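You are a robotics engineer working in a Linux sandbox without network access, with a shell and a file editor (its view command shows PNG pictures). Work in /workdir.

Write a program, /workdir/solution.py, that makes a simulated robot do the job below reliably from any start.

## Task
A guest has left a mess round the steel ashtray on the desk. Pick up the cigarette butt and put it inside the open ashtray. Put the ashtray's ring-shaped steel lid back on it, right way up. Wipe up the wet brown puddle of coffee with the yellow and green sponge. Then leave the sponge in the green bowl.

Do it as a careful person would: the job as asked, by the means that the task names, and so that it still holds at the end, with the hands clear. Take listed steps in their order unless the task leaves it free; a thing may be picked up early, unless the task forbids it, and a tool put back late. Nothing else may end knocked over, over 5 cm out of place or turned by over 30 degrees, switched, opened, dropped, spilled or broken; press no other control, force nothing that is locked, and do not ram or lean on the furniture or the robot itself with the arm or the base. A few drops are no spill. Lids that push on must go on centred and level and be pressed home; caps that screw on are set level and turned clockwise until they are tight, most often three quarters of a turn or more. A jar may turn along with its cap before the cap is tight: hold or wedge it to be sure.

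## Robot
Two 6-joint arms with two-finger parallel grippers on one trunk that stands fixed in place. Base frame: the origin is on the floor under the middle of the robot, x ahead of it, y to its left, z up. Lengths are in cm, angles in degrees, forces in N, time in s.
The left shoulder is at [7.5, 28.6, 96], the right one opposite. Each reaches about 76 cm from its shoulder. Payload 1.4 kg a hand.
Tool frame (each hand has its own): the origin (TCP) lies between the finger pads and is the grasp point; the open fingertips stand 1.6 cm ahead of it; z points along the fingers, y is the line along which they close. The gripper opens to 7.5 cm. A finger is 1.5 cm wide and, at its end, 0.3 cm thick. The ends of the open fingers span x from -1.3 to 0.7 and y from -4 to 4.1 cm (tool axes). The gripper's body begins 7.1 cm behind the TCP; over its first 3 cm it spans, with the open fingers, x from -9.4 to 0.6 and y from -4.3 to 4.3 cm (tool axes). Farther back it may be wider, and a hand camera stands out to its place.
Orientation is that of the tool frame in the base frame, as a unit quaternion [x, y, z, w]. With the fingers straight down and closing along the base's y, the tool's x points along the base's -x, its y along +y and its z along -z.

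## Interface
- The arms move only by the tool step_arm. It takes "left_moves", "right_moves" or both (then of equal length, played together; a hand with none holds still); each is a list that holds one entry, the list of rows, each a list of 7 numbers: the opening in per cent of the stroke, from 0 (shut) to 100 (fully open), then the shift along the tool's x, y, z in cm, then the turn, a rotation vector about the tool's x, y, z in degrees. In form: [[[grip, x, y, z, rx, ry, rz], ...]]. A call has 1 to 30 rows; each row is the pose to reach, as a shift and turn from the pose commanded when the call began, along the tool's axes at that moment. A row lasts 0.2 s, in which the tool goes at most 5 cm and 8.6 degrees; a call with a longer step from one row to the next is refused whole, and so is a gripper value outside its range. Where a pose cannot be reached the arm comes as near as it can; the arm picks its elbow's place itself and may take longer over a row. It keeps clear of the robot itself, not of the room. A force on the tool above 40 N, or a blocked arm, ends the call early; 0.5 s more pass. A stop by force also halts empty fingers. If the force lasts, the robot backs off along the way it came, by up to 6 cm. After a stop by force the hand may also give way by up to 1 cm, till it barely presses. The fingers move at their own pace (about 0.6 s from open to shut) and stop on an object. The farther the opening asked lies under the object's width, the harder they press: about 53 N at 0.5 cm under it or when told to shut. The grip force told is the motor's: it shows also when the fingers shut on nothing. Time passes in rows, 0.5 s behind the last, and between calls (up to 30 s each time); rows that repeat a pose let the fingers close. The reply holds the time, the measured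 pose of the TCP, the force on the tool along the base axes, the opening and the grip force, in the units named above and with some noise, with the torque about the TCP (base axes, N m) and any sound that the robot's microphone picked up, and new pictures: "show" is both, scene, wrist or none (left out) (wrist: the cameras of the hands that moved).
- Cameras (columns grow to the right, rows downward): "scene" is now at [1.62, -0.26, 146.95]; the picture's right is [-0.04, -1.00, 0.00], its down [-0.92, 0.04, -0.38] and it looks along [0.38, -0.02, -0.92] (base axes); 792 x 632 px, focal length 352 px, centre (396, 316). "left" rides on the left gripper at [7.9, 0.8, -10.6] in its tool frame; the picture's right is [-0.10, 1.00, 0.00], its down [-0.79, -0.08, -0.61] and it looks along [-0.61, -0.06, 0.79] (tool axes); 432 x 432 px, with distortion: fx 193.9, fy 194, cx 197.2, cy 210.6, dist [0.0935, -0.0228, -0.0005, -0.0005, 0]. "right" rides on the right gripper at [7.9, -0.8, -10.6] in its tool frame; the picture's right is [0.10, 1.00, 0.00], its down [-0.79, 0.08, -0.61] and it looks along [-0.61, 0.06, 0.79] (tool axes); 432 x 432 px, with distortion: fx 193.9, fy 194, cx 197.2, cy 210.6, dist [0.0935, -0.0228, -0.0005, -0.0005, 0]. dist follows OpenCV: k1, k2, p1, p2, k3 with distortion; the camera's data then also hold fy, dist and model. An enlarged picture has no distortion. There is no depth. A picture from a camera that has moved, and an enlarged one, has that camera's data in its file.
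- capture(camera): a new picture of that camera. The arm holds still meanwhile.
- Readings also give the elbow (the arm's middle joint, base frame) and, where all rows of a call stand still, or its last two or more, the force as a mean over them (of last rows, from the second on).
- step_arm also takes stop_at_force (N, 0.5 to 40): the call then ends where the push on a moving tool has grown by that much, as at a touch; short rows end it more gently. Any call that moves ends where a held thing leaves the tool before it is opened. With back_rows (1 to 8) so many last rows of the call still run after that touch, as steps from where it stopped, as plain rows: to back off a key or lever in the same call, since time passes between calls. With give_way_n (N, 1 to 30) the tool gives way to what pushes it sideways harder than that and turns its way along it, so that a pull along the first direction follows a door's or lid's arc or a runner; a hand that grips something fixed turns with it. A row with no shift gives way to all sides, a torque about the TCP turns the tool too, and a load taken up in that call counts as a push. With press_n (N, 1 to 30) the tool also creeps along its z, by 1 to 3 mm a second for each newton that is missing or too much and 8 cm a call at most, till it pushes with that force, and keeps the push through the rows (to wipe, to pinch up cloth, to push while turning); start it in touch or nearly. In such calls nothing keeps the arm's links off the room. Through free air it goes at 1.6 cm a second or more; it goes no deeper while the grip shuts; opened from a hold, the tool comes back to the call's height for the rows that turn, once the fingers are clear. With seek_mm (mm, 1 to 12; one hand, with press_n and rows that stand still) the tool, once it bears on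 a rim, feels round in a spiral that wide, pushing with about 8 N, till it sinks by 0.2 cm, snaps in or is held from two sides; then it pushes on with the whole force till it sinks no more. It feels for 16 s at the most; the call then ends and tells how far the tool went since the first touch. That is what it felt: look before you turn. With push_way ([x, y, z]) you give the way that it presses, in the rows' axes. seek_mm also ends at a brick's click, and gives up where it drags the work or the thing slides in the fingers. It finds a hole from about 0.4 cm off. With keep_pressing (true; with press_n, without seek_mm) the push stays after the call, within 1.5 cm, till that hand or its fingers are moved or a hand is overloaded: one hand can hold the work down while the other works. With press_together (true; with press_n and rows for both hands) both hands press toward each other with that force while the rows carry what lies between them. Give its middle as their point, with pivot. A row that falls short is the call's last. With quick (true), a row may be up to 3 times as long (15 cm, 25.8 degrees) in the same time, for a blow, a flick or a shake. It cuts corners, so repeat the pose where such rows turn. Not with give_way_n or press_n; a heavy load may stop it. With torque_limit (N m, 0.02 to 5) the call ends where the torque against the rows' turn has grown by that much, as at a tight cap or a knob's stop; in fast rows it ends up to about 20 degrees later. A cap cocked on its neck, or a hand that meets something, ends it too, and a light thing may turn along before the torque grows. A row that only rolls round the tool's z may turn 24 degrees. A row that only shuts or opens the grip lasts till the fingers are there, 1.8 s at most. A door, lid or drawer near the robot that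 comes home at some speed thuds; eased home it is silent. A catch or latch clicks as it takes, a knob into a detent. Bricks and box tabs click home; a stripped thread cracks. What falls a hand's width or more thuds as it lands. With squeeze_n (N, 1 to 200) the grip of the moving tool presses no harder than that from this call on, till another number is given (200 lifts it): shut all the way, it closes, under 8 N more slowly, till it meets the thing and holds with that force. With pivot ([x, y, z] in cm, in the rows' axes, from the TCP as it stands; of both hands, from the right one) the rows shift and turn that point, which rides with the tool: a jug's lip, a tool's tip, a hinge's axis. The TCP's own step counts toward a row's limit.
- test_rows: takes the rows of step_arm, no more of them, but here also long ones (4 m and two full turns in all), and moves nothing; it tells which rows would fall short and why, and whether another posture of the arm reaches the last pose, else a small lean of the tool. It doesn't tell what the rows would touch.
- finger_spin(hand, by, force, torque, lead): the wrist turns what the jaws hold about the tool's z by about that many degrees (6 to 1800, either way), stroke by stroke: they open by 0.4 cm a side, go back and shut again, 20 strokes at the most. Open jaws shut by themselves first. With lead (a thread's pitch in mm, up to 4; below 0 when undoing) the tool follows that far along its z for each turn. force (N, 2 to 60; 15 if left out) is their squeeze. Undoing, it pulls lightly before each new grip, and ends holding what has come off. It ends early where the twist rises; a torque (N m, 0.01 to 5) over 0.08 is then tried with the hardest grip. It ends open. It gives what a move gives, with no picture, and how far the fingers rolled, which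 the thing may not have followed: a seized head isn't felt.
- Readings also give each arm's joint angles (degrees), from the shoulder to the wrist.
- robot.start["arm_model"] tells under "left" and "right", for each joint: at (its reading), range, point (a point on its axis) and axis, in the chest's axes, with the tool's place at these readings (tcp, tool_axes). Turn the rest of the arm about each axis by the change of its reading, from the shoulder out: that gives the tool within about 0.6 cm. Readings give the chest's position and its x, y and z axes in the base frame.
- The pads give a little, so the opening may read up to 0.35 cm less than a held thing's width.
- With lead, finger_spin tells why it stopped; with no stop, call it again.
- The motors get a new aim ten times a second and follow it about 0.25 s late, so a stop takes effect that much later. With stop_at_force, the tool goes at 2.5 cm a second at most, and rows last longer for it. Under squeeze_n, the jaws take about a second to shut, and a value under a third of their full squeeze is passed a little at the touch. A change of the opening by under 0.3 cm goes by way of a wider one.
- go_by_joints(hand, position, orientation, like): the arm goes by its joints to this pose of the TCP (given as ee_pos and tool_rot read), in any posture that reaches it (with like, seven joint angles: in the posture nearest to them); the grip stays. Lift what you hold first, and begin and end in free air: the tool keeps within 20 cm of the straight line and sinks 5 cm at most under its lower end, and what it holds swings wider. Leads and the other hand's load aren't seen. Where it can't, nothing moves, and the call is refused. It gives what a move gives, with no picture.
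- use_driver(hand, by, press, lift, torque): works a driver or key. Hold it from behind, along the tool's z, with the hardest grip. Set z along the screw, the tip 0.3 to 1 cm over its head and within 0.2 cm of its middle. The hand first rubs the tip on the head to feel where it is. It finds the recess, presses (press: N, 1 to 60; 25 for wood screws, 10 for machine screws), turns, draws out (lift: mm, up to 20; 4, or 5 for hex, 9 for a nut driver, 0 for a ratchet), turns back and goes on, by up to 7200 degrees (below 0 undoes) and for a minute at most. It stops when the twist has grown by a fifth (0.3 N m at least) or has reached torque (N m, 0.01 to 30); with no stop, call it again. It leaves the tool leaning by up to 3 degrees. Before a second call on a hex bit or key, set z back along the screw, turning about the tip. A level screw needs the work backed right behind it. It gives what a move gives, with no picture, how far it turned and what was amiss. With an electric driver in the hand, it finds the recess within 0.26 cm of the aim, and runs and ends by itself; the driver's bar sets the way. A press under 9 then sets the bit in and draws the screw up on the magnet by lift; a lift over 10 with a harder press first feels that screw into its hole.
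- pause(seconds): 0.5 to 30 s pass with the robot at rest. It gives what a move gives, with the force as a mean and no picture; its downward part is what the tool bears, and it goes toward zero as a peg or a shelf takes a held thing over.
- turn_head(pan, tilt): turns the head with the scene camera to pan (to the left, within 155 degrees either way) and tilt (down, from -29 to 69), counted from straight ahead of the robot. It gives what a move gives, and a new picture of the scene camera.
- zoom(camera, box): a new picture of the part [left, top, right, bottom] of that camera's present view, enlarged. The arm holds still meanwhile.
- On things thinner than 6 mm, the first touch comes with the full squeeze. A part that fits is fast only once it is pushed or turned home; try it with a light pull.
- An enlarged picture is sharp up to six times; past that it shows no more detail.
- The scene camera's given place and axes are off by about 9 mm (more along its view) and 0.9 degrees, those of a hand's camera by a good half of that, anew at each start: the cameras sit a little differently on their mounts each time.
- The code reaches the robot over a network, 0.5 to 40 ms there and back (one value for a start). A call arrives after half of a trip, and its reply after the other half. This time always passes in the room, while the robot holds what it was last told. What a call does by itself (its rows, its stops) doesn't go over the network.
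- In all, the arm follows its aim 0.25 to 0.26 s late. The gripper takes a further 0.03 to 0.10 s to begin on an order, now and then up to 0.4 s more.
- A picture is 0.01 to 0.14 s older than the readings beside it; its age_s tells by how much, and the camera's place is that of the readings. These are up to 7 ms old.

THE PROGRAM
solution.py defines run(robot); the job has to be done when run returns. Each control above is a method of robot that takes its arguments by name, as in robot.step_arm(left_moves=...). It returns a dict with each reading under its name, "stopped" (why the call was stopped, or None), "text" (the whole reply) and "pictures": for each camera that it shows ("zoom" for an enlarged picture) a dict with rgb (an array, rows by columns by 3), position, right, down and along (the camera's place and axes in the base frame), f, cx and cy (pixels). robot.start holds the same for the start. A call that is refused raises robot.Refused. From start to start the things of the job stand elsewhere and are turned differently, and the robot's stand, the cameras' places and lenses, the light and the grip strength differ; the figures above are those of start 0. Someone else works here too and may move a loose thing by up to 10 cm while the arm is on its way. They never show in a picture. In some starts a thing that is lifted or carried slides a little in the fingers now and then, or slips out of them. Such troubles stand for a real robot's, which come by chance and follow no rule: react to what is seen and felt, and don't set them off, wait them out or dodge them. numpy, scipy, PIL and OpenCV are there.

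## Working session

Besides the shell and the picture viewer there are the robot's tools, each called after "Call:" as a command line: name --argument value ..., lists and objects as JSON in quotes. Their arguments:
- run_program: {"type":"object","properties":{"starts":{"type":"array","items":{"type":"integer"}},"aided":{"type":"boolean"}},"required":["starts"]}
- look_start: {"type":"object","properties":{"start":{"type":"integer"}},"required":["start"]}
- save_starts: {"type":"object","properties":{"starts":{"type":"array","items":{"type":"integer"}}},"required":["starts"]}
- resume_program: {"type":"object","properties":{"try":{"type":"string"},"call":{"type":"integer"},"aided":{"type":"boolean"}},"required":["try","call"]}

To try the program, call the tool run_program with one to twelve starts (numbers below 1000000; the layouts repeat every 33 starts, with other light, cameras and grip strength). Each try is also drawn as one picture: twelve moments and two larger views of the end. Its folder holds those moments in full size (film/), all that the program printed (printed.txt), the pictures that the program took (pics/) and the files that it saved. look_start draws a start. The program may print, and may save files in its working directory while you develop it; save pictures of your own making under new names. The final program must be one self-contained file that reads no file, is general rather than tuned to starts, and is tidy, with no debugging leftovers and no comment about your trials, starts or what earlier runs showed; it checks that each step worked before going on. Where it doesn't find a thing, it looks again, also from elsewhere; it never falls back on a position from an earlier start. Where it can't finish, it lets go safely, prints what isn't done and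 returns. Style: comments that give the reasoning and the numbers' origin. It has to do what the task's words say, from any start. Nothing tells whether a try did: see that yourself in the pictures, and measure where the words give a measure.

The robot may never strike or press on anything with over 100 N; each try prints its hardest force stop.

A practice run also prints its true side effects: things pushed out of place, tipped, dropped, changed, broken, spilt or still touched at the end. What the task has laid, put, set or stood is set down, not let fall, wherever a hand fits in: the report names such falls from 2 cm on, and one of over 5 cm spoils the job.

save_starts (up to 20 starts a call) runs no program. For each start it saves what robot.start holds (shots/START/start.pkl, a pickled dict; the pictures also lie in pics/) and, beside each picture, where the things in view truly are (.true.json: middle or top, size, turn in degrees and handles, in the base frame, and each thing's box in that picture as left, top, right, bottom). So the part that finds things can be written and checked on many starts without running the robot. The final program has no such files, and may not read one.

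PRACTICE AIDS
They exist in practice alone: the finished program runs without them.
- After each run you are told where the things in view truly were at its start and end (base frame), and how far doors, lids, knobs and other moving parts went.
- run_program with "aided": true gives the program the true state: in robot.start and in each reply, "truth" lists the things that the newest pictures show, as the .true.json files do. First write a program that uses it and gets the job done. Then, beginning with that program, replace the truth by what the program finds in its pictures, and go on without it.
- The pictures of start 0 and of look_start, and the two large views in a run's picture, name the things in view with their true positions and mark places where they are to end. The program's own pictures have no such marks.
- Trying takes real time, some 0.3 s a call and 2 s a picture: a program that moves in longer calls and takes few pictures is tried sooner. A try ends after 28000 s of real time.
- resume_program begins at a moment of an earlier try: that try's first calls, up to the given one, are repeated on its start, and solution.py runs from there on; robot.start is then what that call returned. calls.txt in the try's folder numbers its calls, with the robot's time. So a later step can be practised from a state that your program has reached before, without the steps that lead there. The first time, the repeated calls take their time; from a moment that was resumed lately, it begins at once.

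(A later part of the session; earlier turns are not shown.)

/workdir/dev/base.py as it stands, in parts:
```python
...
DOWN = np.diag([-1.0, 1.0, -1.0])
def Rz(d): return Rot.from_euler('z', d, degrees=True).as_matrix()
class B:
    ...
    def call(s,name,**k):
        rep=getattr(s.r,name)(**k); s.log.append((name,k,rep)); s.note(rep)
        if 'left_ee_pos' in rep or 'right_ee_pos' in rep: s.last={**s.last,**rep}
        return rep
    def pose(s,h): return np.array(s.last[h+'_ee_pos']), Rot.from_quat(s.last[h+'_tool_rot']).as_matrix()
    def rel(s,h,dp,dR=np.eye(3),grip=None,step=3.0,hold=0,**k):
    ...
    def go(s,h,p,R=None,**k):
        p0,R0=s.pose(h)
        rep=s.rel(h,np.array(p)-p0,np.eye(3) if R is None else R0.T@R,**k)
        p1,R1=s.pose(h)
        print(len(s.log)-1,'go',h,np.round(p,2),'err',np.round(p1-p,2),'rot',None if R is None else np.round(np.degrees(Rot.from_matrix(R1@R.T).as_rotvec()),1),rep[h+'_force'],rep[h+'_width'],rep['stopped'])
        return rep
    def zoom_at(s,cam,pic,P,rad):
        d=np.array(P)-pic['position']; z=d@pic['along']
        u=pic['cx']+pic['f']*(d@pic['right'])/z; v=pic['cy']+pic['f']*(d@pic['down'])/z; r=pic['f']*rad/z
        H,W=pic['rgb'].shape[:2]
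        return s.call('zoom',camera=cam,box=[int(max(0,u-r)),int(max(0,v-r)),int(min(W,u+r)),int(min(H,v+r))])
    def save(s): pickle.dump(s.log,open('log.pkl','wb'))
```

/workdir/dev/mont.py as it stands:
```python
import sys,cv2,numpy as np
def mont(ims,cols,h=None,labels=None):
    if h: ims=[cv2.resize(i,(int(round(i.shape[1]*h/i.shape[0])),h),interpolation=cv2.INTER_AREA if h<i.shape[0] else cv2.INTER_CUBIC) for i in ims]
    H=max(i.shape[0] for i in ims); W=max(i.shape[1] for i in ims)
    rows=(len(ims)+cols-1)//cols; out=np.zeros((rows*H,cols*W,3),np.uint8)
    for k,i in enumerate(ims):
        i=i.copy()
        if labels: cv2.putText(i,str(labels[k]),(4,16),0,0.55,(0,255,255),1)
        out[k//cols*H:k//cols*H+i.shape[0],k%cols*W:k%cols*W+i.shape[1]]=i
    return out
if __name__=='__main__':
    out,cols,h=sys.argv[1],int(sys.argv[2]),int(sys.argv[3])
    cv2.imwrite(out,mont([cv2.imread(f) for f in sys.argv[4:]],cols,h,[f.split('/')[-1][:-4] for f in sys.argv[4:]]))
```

View /workdir/dev/a.png

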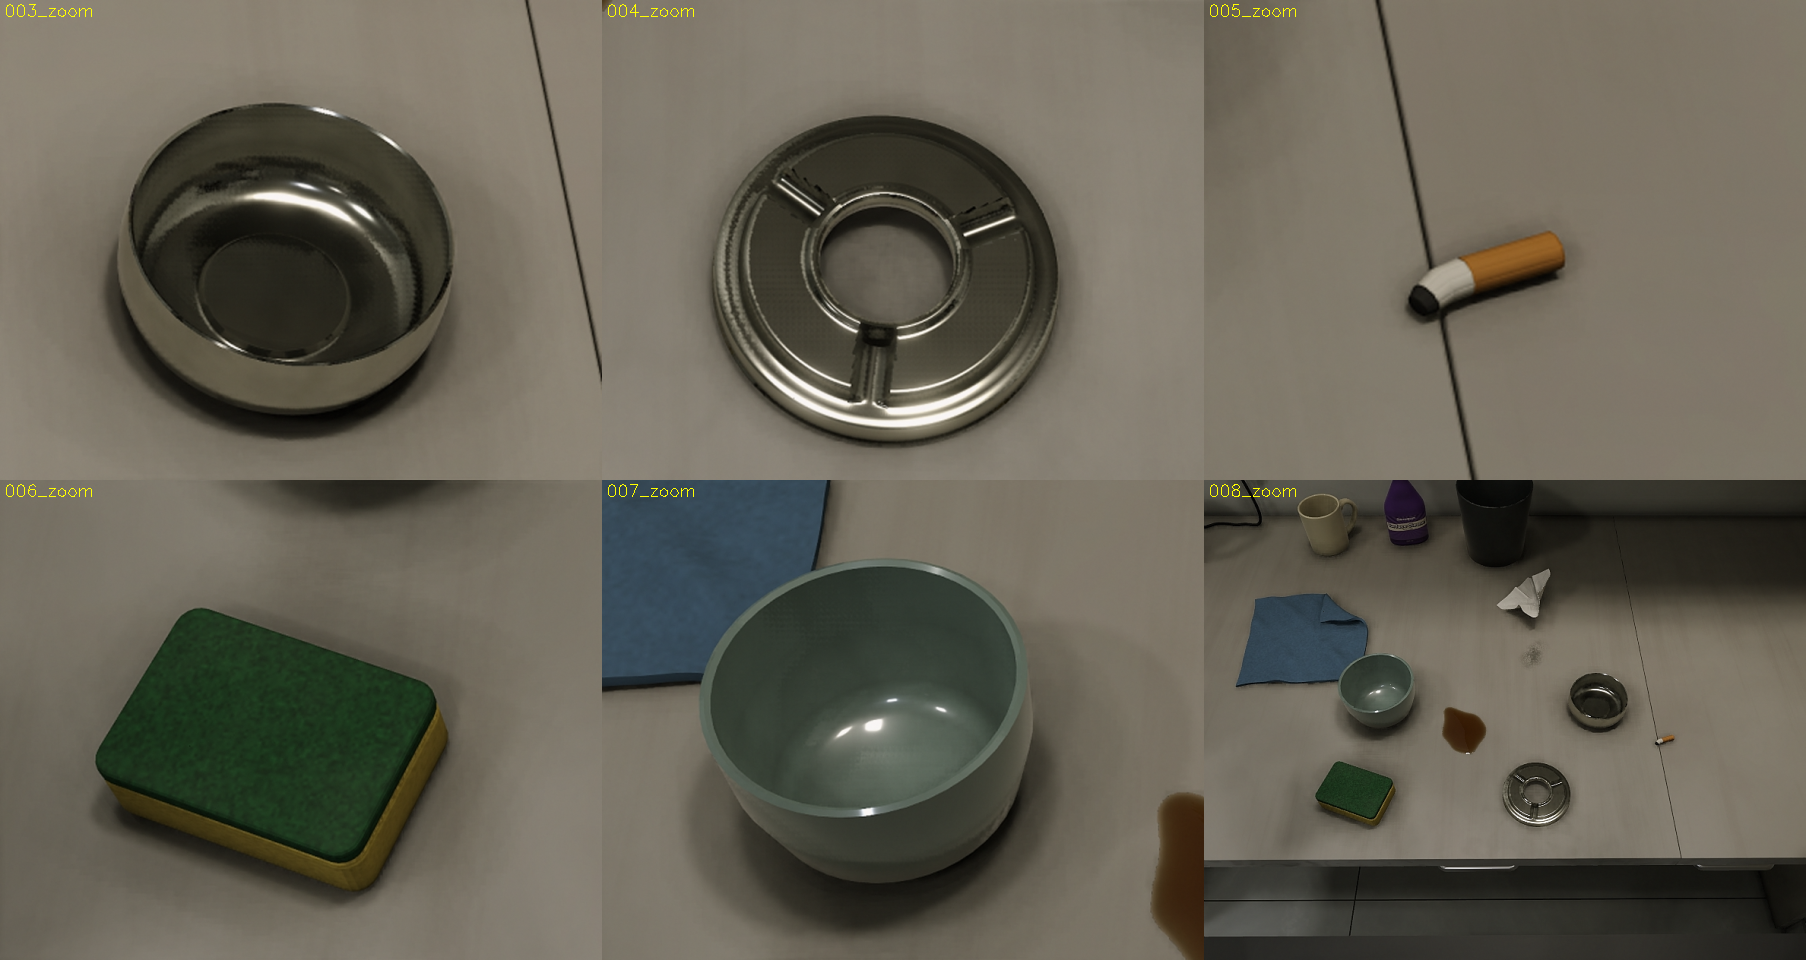

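View /workdir/dev/b.png

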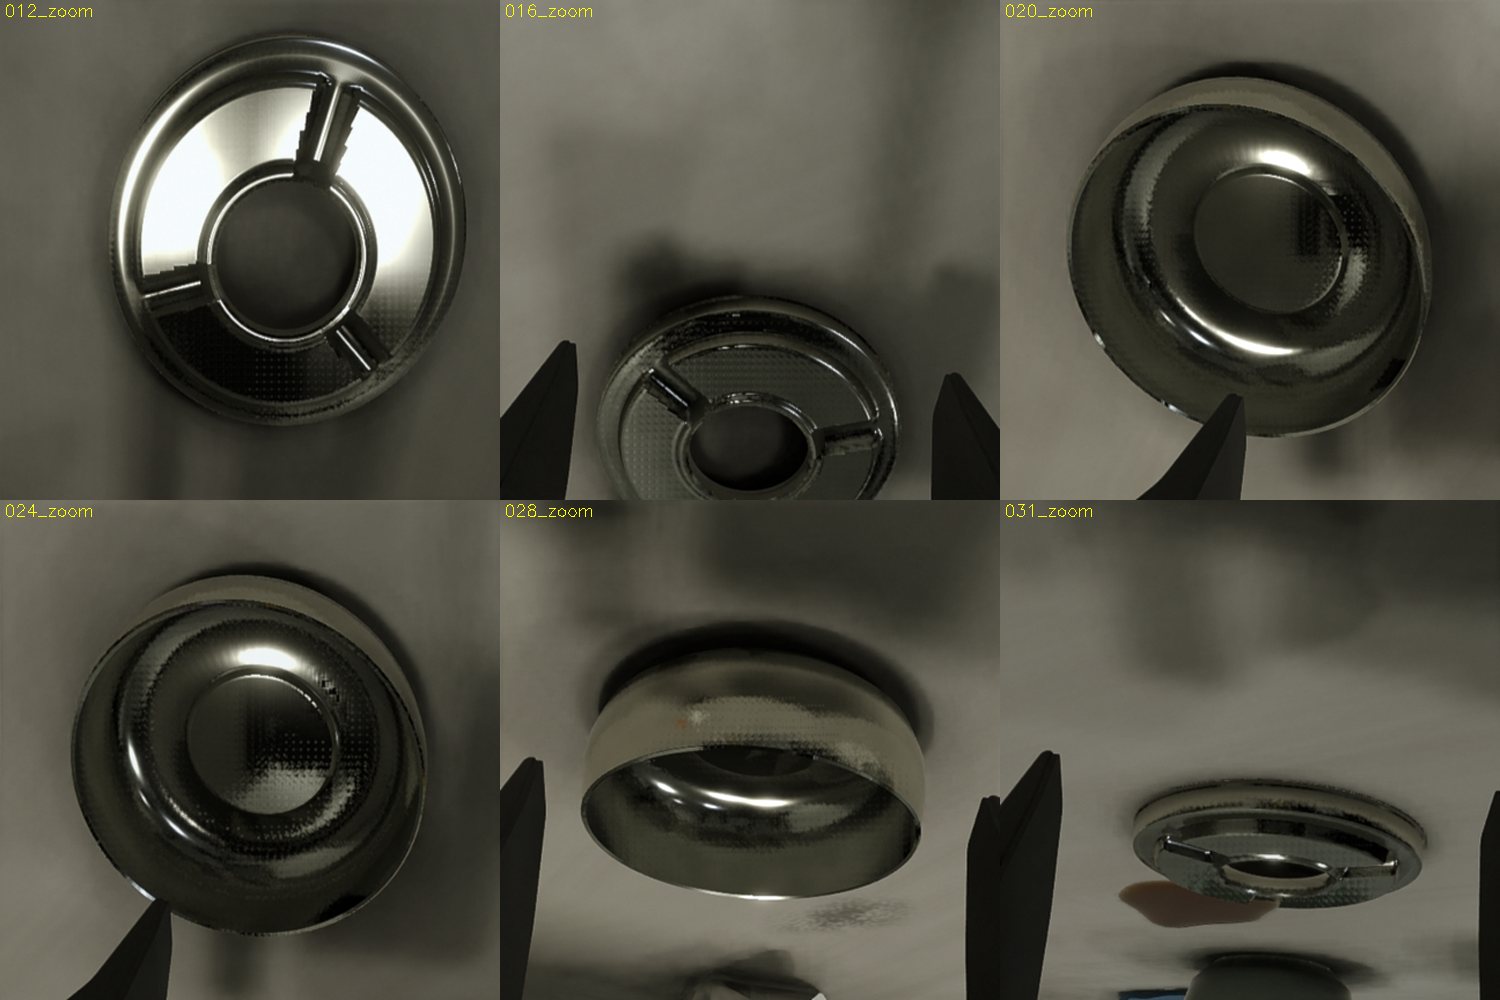

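```bash
cd /workdir; P=runs/002_start0/pics; python3 dev/mont.py dev/a.png 3 440 $P/0{13,17,25,34,37,39}_zoom.png
cat > dev/kin0.py <<'E'
import pickle,numpy as np
from scipy.spatial.transform import Rotation as Rot
np.set_printoptions(precision=2,suppress=True,linewidth=150)
def fk(m,q,allp=False):
    R=np.eye(3);t=np.zeros(3);P=[]
    for a,p,x,qq in zip(m['at'],m['point'],m['axis'],q):
        p=np.array(p);x=np.array(x)
        P.append((R@p+t,R@x))
        r=Rot.from_rotvec(x*np.radians(qq-a)).as_matrix()
        t=t+R@(p-r@p);R=R@r
    out=R@np.array(m['tcp'])+t+[0,0,96],R@np.array(m['tool_axes']).T
    return (out,P) if allp else out
if __name__=='__main__':
    L=pickle.load(open('runs/002_start0/log.pkl','rb'))
    M=L[0][2]['arm_model']
    for i in (9,15,18,27,30):
        r=L[i][2];p,R=fk(M['right'],r['right_joint angles'])
        print(r['right_joint angles'],p-r['right_ee_pos'],np.degrees(Rot.from_matrix(R@Rot.from_quat(r['right_tool_rot']).as_matrix().T).as_rotvec()))
    for s in (0,1):
      M=pickle.load(open(f'shots/{s}/start.pkl','rb'))['arm_model']
      for h in M:
        (p,R),P=fk(M[h],[0,0,0,90,90,90,0],True)
        print(h,p,R.ravel()); print(np.array([np.r_[a,b] for a,b in P]))
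E
python3 dev/kin0.py
```

```text
[8.3, 13.9, 0.0, 88.6, 77.6, 89.9, 8.2] [0.02 0.01 0.01] [ 0.09 -0.12 -0.12]
[40.0, 43.4, 0.0, 77.4, 59.1, 90.1, -20.1] [-0.01 -0.   -0.03] [-0.06 -0.04  0.  ]
[22.7, 66.2, 0.0, 24.6, 83.4, 89.9, -0.4] [0.02 0.01 0.01] [ 0.09 -0.04  0.02]
[15.0, 22.1, 0.0, 116.0, 11.5, 87.6, -4.1] [ 0.03 -0.01 -0.  ] [ 0.02  0.01 -0.06]
[31.0, 6.5, 0.0, 146.0, -6.8, 79.1, -15.9] [-0.01 -0.03 -0.01] [0.05 0.03 0.02]
left [ 28.1   30.   104.37] [-1. -0. -0. -0.  1. -0.  0. -0. -1.]
[[ 6.   30.   -4.09  0.    0.   -1.  ]
 [ 8.   30.    0.   -0.    1.    0.  ]
 [ 8.   30.    0.    0.    0.    0.  ]
 [ 8.   29.99 26.4  -0.    1.   -0.  ]
 [32.5  30.   32.4  -0.    1.    0.  ]
 [36.46 30.   25.    1.    0.   -0.  ]
 [32.49 30.   21.47  0.    0.    1.  ]]
right [ 28.1  -30.   104.37] [-1. -0.  0. -0.  1.  0. -0.  0. -1.]
[[  6.   -30.    -4.09   0.     0.     1.  ]
 [  8.   -30.    -0.    -0.     1.     0.  ]
 [  8.   -30.    -0.     0.     0.     0.  ]
 [  8.   -30.    26.4   -0.     1.    -0.  ]
 [ 32.5  -29.99  32.4   -0.     1.    -0.  ]
 [ 36.45 -30.    25.    -1.    -0.    -0.  ]
 [ 32.5  -30.    21.47   0.     0.    -1.  ]]
left [ 28.1   30.   104.38] [-1.  0.  0.  0.  1.  0. -0.  0. -1.]
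[[ 6.   30.   -4.09  0.    0.   -1.  ]
 [ 8.   30.    0.    0.    1.    0.  ]
 [ 8.   30.    0.    0.    0.    0.  ]
 [ 8.   29.99 26.39  0.    1.   -0.  ]
 [32.5  30.   32.4   0.    1.   -0.  ]
 [36.45 30.   25.    1.   -0.    0.  ]
 [32.5  30.   21.47 -0.   -0.    1.  ]]
right [ 28.1  -30.   104.37] [-1.  0.  0.  0.  1. -0. -0. -0. -1.]
[[  6.   -30.    -4.09   0.     0.     1.  ]
 [  8.   -30.     0.     0.     1.     0.  ]
 [  8.   -30.     0.     0.     0.     0.  ]
 [  8.   -30.    26.4    0.     1.    -0.  ]
 [ 32.5  -30.    32.4    0.     1.    -0.  ]
 [ 36.45 -30.    25.    -1.     0.    -0.  ]
 [ 32.5  -30.    21.47   0.    -0.    -1.  ]]
```

View /workdir/dev/a.png

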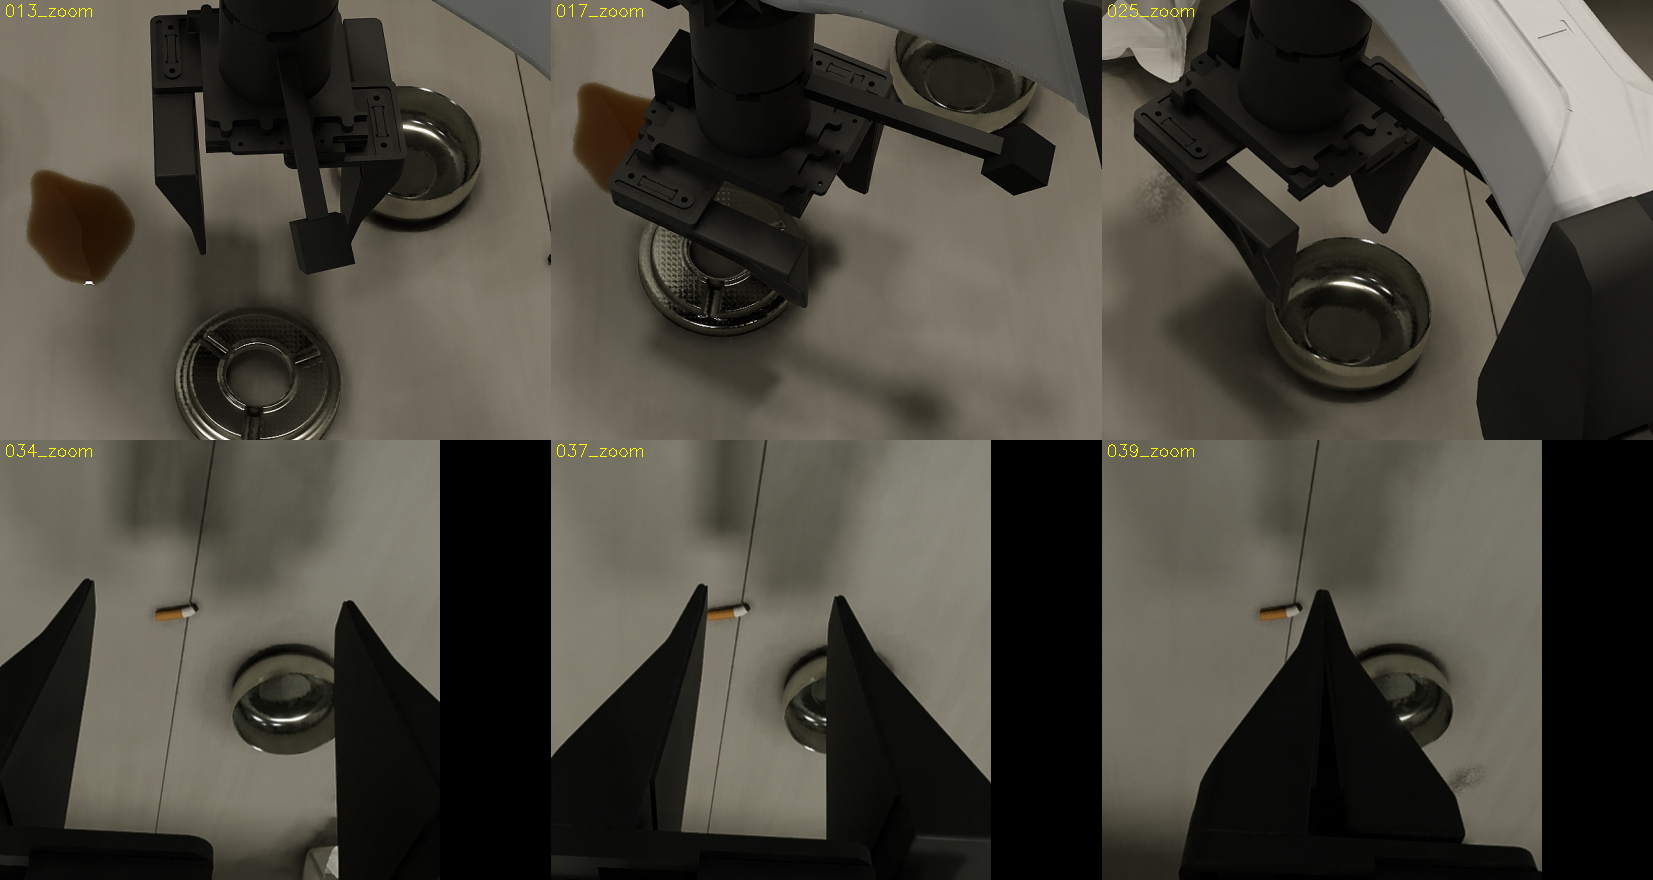

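```bash
cd /workdir; cat >> dev/base.py <<'E'
def Ry(d): return Rot.from_euler('y', d, degrees=True).as_matrix()
BASE={'left':np.array([6.,30.]),'right':np.array([6.,-30.])}
def az(h,p): d=np.array(p)[:2]-BASE[h]; return np.degrees(np.arctan2(d[1],d[0]))
def ori(yaw,lean): return Rz(yaw)@Ry(-lean)@DOWN
def go2(b,h,p,R,**k):
    b.go(h,p,R,hold=2,**{a:v for a,v in k.items() if a=='grip'}); return b.go(h,p,R,hold=2,**k)
def park(b,h):
    s=1 if h=='left' else -1
    a=35 if h=='left' else -20
    p=np.r_[BASE[h]+18*np.array([np.cos(np.radians(a)),np.sin(np.radians(a))]),98]
    return b.go(h,p,ori(a,0),hold=1)
E
cat > dev/e2.py <<'E'
def run(robot):
    b=B(robot)
    try:
        park(b,'left'); park(b,'right')
        r=b.call('turn_head',pan=0,tilt=55); sc=r['pictures']['scene']
        T=b.truth
        r=b.call('zoom',camera='scene',box=[176,150,616,501])
        for n in ('corner ashtray','corner ashtray lid','cigarette butt','sponge','slop bowl'):
            r=b.zoom_at('scene',sc,T[n]['centre'],12)
        h='right'
        b.go(h,[35,-25,92],ori(10,20),grip=65)
        for n,dz in (('corner ashtray',(9,4.5)),('corner ashtray lid',(9,4))):
          for z in dz:
            c=np.array(T[n]['centre']); a=az(h,c); R=ori(a,35); p=c-R[:,1]*3.5+[0,0,z]
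            r=go2(b,h,p,R,show='wrist')
            b.call('zoom',camera=h,box=[130,130,350,350])
            b.zoom_at('scene',sc,c,12)
          b.rel(h,[0,0,5])
    finally: b.save()
E
cat > dev/e3.py <<'E'
def run(robot):
    b=B(robot)
    try:
        park(b,'left'); park(b,'right')
        r=b.call('turn_head',pan=-15,tilt=55); sc=r['pictures']['scene']
        T=b.truth; h='right'
        p=np.array([45,-15,110.]); a=az(h,p)
        b.go(h,[40,-18,100],ori(a,50))
        for roll,g in ((0,100),(0,0),(0,40),(-75,40),(-75,0)):
            R=ori(a,120)@Rz(roll); r=go2(b,h,p,R,grip=g); print(r['text'][-500:] if 'reach' in r['text'] else '')
            b.zoom_at('scene',sc,p-R[:,2]*6,11); b.zoom_at('scene',sc,p,5)
        b.go(h,[40,-18,100],ori(a,50),grip=100)
        # side look at lid
        c=np.array(T['corner ashtray lid']['centre']); a=az(h,c)
        R=ori(a,45); u=np.array([np.cos(np.radians(a)),np.sin(np.radians(a)),0])
        go2(b,h,c-u*9+[0,0,10],R,show='scene')
        go2(b,h,c-u*9+[0,0,5],R,show='scene'); c=np.array(T['corner ashtray lid']['centre'])
        r=go2(b,h,c-u*8+[0,0,2.5],R,show='both'); b.zoom_at(h,r['pictures'][h],c,6.5)
        # small steps
        for d in ([0.1,0,0],[0.1,0,0],[0.1,0,0],[0.1,0,0],[-0.1,0,0],[-0.1,0,0],[-0.1,0,0],[-0.1,0,0],[0,0.1,0],[0,0.1,0],[0,0.1,0],[0,-0.1,0],[0,-0.1,0],[0,-0.1,0],[0,0,0.1],[0,0,0.1],[0,0,0.1],[0,0,-0.1],[0,0,-0.1],[0,0,-0.1],[0,0,0],[0,0,0]):
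            p0=b.pose(h)[0]; r=b.rel(h,d,hold=2); print(d,np.round(b.pose(h)[0]-p0,2),r[h+'_force'])
        for lean in (35,0):
          for F in (3,6,10):
            go2(b,h,[38,-25,80],ori(10,lean),grip=30)
            r=b.rel(h,[0,0,-5],step=0.2,stop_at_force=F); print('touch',lean,F,r[h+'_ee_pos'],r[h+'_force'],r['stopped'],r['t'])
            r=b.rel(h,[0,0,0],hold=3); print('   after',r[h+'_ee_pos'],r[h+'_force'])
        print(r['text'])
        b.rel(h,[0,0,5])
    finally: b.save()
E
cat dev/base.py dev/e3.py > solution.py
```

```text
(no output)
```

Call:
run_program --starts '[5]' --aided true

```text
start 5: the program ran to its end; ended at 104 s after 79 calls; force stops 0; side effects: sponge was laid on the spill, not wiped over it; picture: runs/003_start5/film.png
truly, at the start (base frame, cm): cigarette butt middle [49.9, -18.5, 75.4], turned 62.0 degrees; corner ashtray middle [59.8, -12.3, 76.7], turned -96.0 degrees; corner ashtray lid middle [41.3, -4.0, 75.7], turned -169.0 degrees; sponge middle [40.2, 24.0, 76.6]; slop bowl middle [69.8, 13.4, 78.5], turned 156.0 degrees; yellow flask middle [8.7, -60.7, 82.8], turned 180.0 degrees
truly, at the end (base frame, cm): cigarette butt middle [49.9, -18.5, 75.4], turned 62.0 degrees; corner ashtray middle [59.8, -12.3, 76.7], turned -96.0 degrees; corner ashtray lid middle [41.3, -4.0, 75.7], turned -169.0 degrees; sponge middle [40.2, 24.0, 76.6]; slop bowl middle [69.8, 13.4, 78.5], turned 156.0 degrees; right desk drawer middle [53.4, -41.2, 64.1], slid to 0.0 (shut 0.0, open 29.0); middle desk drawer middle [53.0, -1.5, 63.8], slid to 0.0 (shut 0.0, open 29.0)
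truly, parts that move: middle desk drawer slides from 0 (shut) to 290 (open) mm: 0 at the start, 0 to 0 on the way, 0 at the end; right desk drawer slides from 0 (shut) to 290 (open) mm: 0 at the start, 0 to 0 on the way, 0 at the end
he row's line, as far along as the tool got 68.2
   after [38.07, -24.9, 75.99] [1.6, 0.3, -1.2]
63 go right [ 38 -25  80] err [-0.54 -0.1  -0.45] rot [-0.1  1.  -0. ] [0.9, 0.5, -3.0] 2.31 None
64 go right [ 38 -25  80] err [-0.14  0.05 -0.13] rot [-0.   0.3 -0. ] [-0.6, 0.1, -2.6] 2.31 None
touch 35 10 [38.64, -24.88, 75.96] [-1.6, -0.4, 6.4] None 77.5
   after [38.64, -24.88, 75.96] [-2.6, -0.9, 6.7]
67 go right [ 38 -25  80] err [-0.22 -0.05 -0.28] rot [ 0.1  0.1 -0.1] [-3.2, -1.0, 0.8] 2.31 None
68 go right [ 38 -25  80] err [ 0.08  0.01 -0.13] rot [ 0.1  0.  -0.1] [-3.1, -0.4, 0.8] 2.31 None
touch 0 3 [38.0, -25.03, 79.54] [2.0, 0.0, -0.5] stopped in row 5 (right hand): the force on the tool changed by as much as was asked; the commanded pose now lies on the row's line, as far along as the tool got 83.5
   after [37.99, -25.02, 79.53] [-1.4, -1.1, 0.0]
71 go right [ 38 -25  80] err [-0.07 -0.02 -0.43] rot [-0.   0.6 -0.1] [2.4, 0.1, -2.8] 2.31 None
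72 go right [ 38 -25  80] err [0.13 0.01 0.12] rot [-0.1 -0.5  0.1] [3.0, 0.0, -1.3] 2.31 None
touch 0 6 [38.16, -24.95, 76.64] [-1.0, 0.4, 0.7] stopped in row 25 (right hand): the force on the tool changed by as much as was asked; the commanded pose now lies on the row's line, as far along as the tool got 92.6
   after [38.17, -24.96, 76.64] [1.0, 0.2, 0.0]
75 go right [ 38 -25  80] err [-0.37 -0.06 -0.53] rot [-0.3  0.7  0.1] [1.0, -0.4, -1.6] 2.31 None
76 go right [ 38 -25  80] err [-0.05 -0.03 -0.1 ] rot [-0.3  0.4  0.1] [-1.8, -0.4, -1.5] 2.31 None
touch 0 10 [38.72, -24.88, 76.53] [-0.3, 0.8, 6.9] None 101.9
   after [38.72, -24.88, 76.53] [0.2, 0.2, 6.8]
t: 103.2
left_ee_pos: [20.43, 40.07, 98.08]
left_tool_rot: [-0.302, 0.953, 0.002, -0.004]
left_force: [-0.4, 0.5, 0.3]
left_mean force: [-0.23, -0.21, 0.05]
left_ft_torque: [-0.01, 0.0, -0.01]
left_width: 7.51
left_finger_force: 0.0
left_joint angles: [-34.7, -11.0, 0.0, 114.4, 77.0, 90.4, 0.5]
left_elbow: [3.42, 28.49, 122.05]
right_ee_pos: [38.72, -24.88, 76.53]
right_tool_rot: [-0.088, 0.996, -0.001, 0.011]
right_force: [0.2, 0.2, 6.8]
right_mean force: [0.17, -0.26, 6.47]
right_ft_torque: [0.04, 0.04, -0.02]
right_width: 2.31
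right_finger_force: 0.0
right_joint angles: [9.1, 36.9, 0.0, 107.6, 34.2, 90.2, -1.0]
right_elbow: [23.78, -27.22, 117.14]
right joints allow a turn about the tool's z of: [120.0, -120.0]
chest position: [-0.03, 0.0, 95.99]
chest axes: [[1.0, 0.0, 0.0001], [0.0, 1.0, 0.0], [-0.0001, 0.0, 1.0]]
head pan, tilt: [-15.0, 55.0]
```

```bash
cd /workdir; grep -v ' go ' runs/003_start5/printed.txt | head -42 | cut -c1-130; P=runs/003_start5/pics; ls $P/*zoom.png | tr '\n' ' '; python3 dev/mont.py dev/a.png 4 360 $(ls $P/*zoom.png); python3 -c "
import cv2,numpy as np
a=cv2.imread('dev/a.png'); cv2.imwrite('dev/a.png',(255*(a/255.)**0.6).astype('uint8'))"; cat dev/base.py dev/e2.py > solution.py
```

```text
.01, -0.07, -0.01]
right_width: 7.5
right_finger_force: 0.0
right_joint angles: [20.8, -1.4, 0.0, 154.5, -87.5, 89.5, 0.1]
right_elbow: [7.12, -29.41, 122.24]
right hand out of reach, approached as far as the arm can: row 1 (row 1: joint 4 at its end (1 is at the shoulder); short by 0.7 c
right joints allow a turn about the tool's z of: [20.0, -20.0]
chest position: [-0.02, 0.0, 95.99]
chest axes: [[1.0, 0.0, 0.0], [0.0, 1.0, 0.0], [0.0, 0.0, 1.0]]
head pan, tilt: [-15.0, 55.0]
03, 0.05, 0.04]
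right_width: 0.02
right_finger_force: 42.1
right_joint angles: [20.9, -1.5, 0.0, 154.4, -87.6, 89.6, -0.1]
right_elbow: [7.12, -29.41, 122.24]
right hand out of reach, approached as far as the arm can: row 1 (row 1: joint 4 at its end (1 is at the shoulder); short by 0.6 c
right joints allow a turn about the tool's z of: [20.0, -20.0]
chest position: [-0.02, 0.0, 95.99]
chest axes: [[1.0, 0.0, 0.0], [0.0, 1.0, 0.0], [0.0, 0.0, 1.0]]
head pan, tilt: [-15.0, 55.0]
.01, -0.05, 0.06]
right_width: 3.01
right_finger_force: 0.0
right_joint angles: [20.9, -1.5, 0.0, 154.1, -87.7, 89.6, -0.1]
right_elbow: [6.98, -29.4, 122.44]
right hand out of reach, approached as far as the arm can: row 1 (row 1: joint 4 at its end (1 is at the shoulder); short by 0.4 c
right joints allow a turn about the tool's z of: [20.0, -20.0]
chest position: [-0.02, 0.0, 95.99]
chest axes: [[1.0, 0.0, 0.0], [0.0, 1.0, 0.0], [0.0, 0.0, 1.0]]
head pan, tilt: [-15.0, 55.0]
03, -0.01, 0.04]
right_width: 3.01
right_finger_force: 0.0
right_joint angles: [25.0, -1.6, 0.0, 153.3, -87.5, 93.8, -22.0]
right_elbow: [6.98, -29.4, 122.44]
right hand out of reach, approached as far as the arm can: row 2 (row 2: joint 4 at its end (1 is at the shoulder); short by 0.2 c
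right joints allow a turn about the tool's z of: [50.0, -10.0]
chest position: [-0.02, 0.0, 95.99]
chest axes: [[1.0, 0.0, 0.0], [0.0, 1.0, 0.0], [0.0, 0.0, 1.0]]
head pan, tilt: [-15.0, 55.0]
0.01, 0.1, 0.03]
right_width: 0.03
runs/003_start5/pics/008_zoom.png runs/003_start5/pics/009_zoom.png runs/003_start5/pics/012_zoom.png runs/003_start5/pics/013_zoom.png runs/003_start5/pics/016_zoom.png runs/003_start5/pics/017_zoom.png runs/003_start5/pics/021_zoom.png runs/003_start5/pics/022_zoom.png runs/003_start5/pics/025_zoom.png runs/003_start5/pics/026_zoom.png runs/003_start5/pics/035_zoom.png 
```

View /workdir/dev/a.png

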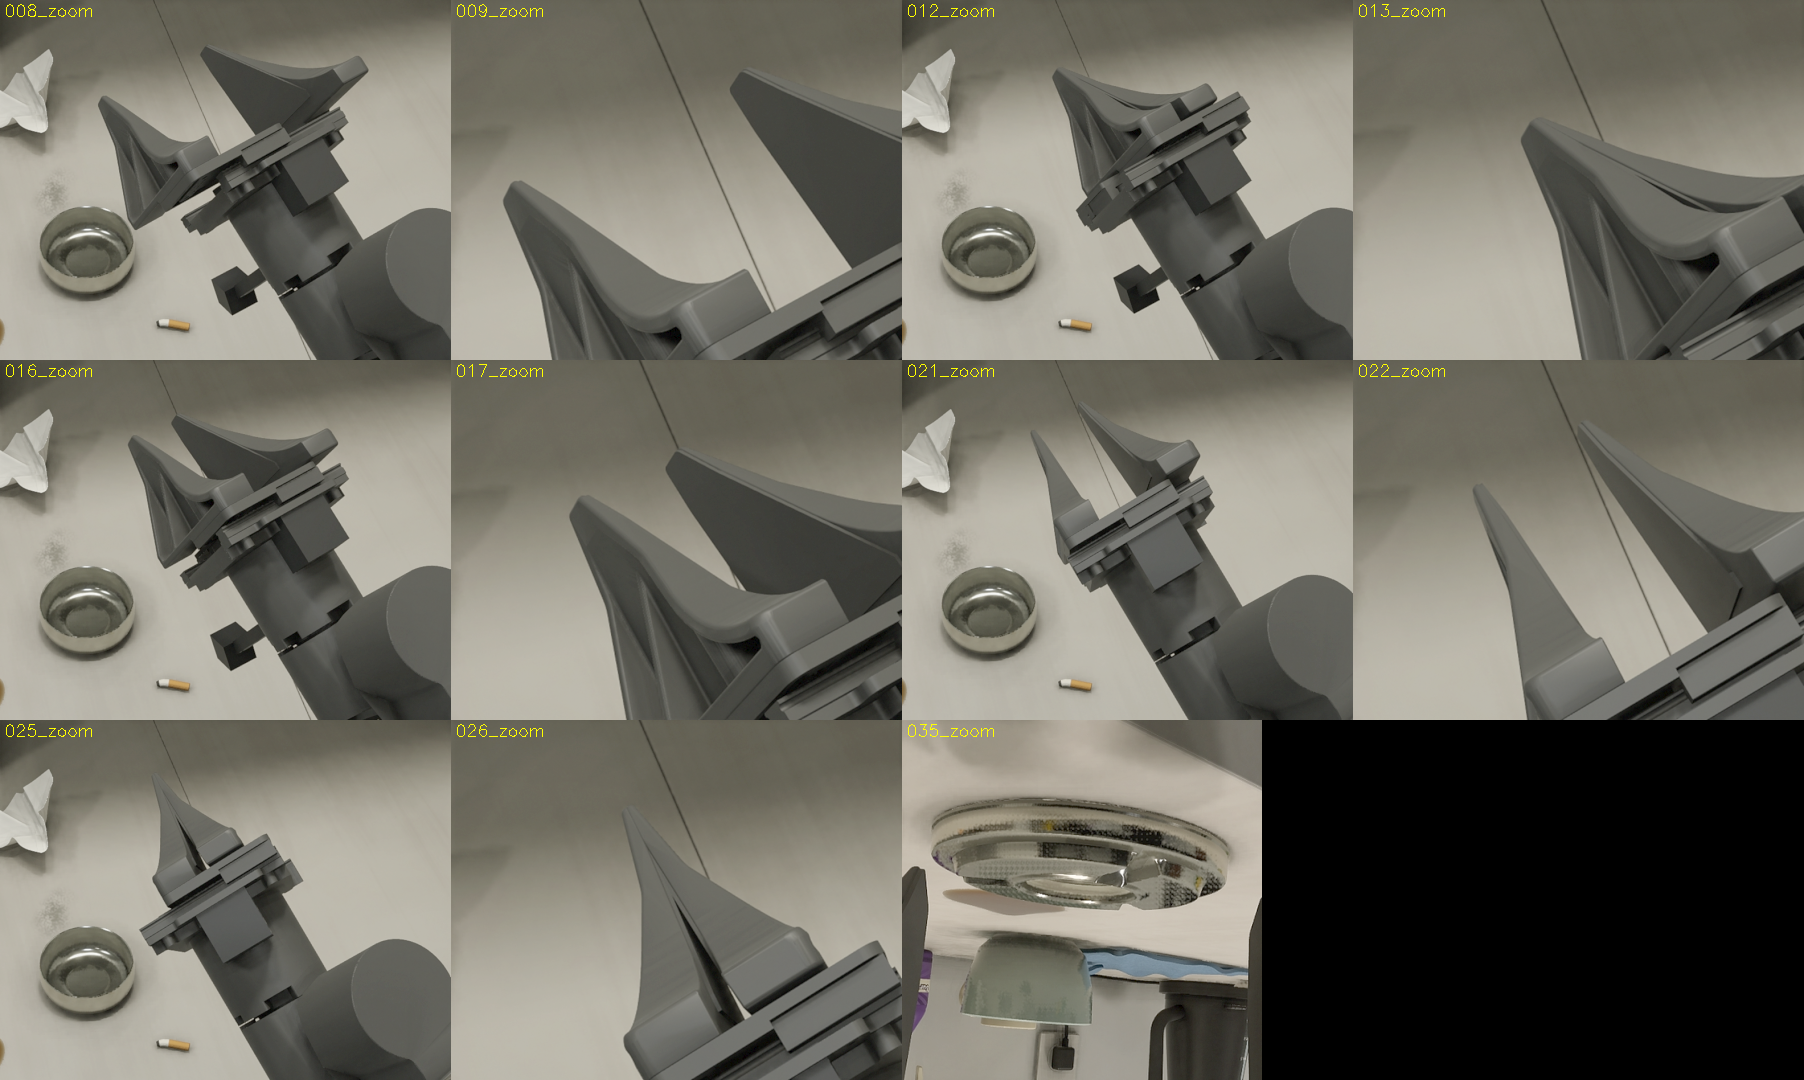

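```bash
cd /workdir; grep -E '^\[|^touch|after' runs/003_start5/printed.txt | cut -c1-100
```

```text
[0.1, 0, 0] [ 0.12  0.06 -0.01] [-0.2, -1.1, 2.6]
[0.1, 0, 0] [-0.02  0.03 -0.01] [-1.1, -2.3, 1.5]
[0.1, 0, 0] [ 0.02 -0.04 -0.1 ] [-1.7, -1.4, 2.6]
[0.1, 0, 0] [0.18 0.12 0.12] [-1.5, -1.8, 1.4]
[-0.1, 0, 0] [0.   0.01 0.  ] [-2.9, -1.3, 1.9]
[-0.1, 0, 0] [-0.03  0.04  0.  ] [-0.9, 0.5, 1.3]
[-0.1, 0, 0] [-0.03  0.1   0.01] [0.4, -1.1, 1.9]
[-0.1, 0, 0] [-0.04 -0.01 -0.02] [1.2, -0.6, 0.8]
[0, 0.1, 0] [-0.07  0.06  0.  ] [-1.3, -0.8, 0.9]
[0, 0.1, 0] [-0.03  0.07  0.  ] [-0.8, -1.2, 2.4]
[0, 0.1, 0] [-0.09  0.11 -0.05] [-0.6, -1.5, 1.3]
[0, -0.1, 0] [ 0.03 -0.03  0.  ] [0.4, -0.5, 1.8]
[0, -0.1, 0] [ 0.03 -0.07  0.01] [0.1, 0.5, 0.6]
[0, -0.1, 0] [ 0.03 -0.08 -0.01] [0.5, 1.3, 0.4]
[0, 0, 0.1] [ 0.   -0.01  0.  ] [0.8, 1.5, 0.4]
[0, 0, 0.1] [-0.02  0.01 -0.01] [1.0, 0.4, -1.5]
[0, 0, 0.1] [-0.02 -0.02  0.01] [1.8, 0.5, -3.6]
[0, 0, -0.1] [-0.01  0.   -0.01] [0.3, 1.0, -1.3]
[0, 0, -0.1] [-0.04  0.01  0.  ] [0.6, 0.7, -0.5]
[0, 0, -0.1] [-0.01  0.04  0.  ] [-0.4, -0.7, 1.0]
[0, 0, 0] [0. 0. 0.] [0.6, 0.0, 0.6]
[0, 0, 0] [-0.01  0.    0.  ] [-0.2, 0.2, 1.5]
touch 35 3 [37.94, -25.08, 80.01] [-3.1, -1.5, 0.6] stopped in row 2 (right hand): the force on the 
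   after [38.03, -24.96, 80.03] [-1.9, -0.8, 0.4]
touch 35 6 [38.08, -24.89, 75.99] [0.5, 1.1, 0.9] stopped in row 23 (right hand): the force on the t
   after [38.07, -24.9, 75.99] [1.6, 0.3, -1.2]
touch 35 10 [38.64, -24.88, 75.96] [-1.6, -0.4, 6.4] None 77.5
   after [38.64, -24.88, 75.96] [-2.6, -0.9, 6.7]
touch 0 3 [38.0, -25.03, 79.54] [2.0, 0.0, -0.5] stopped in row 5 (right hand): the force on the too
   after [37.99, -25.02, 79.53] [-1.4, -1.1, 0.0]
touch 0 6 [38.16, -24.95, 76.64] [-1.0, 0.4, 0.7] stopped in row 25 (right hand): the force on the t
   after [38.17, -24.96, 76.64] [1.0, 0.2, 0.0]
touch 0 10 [38.72, -24.88, 76.53] [-0.3, 0.8, 6.9] None 101.9
   after [38.72, -24.88, 76.53] [0.2, 0.2, 6.8]
```

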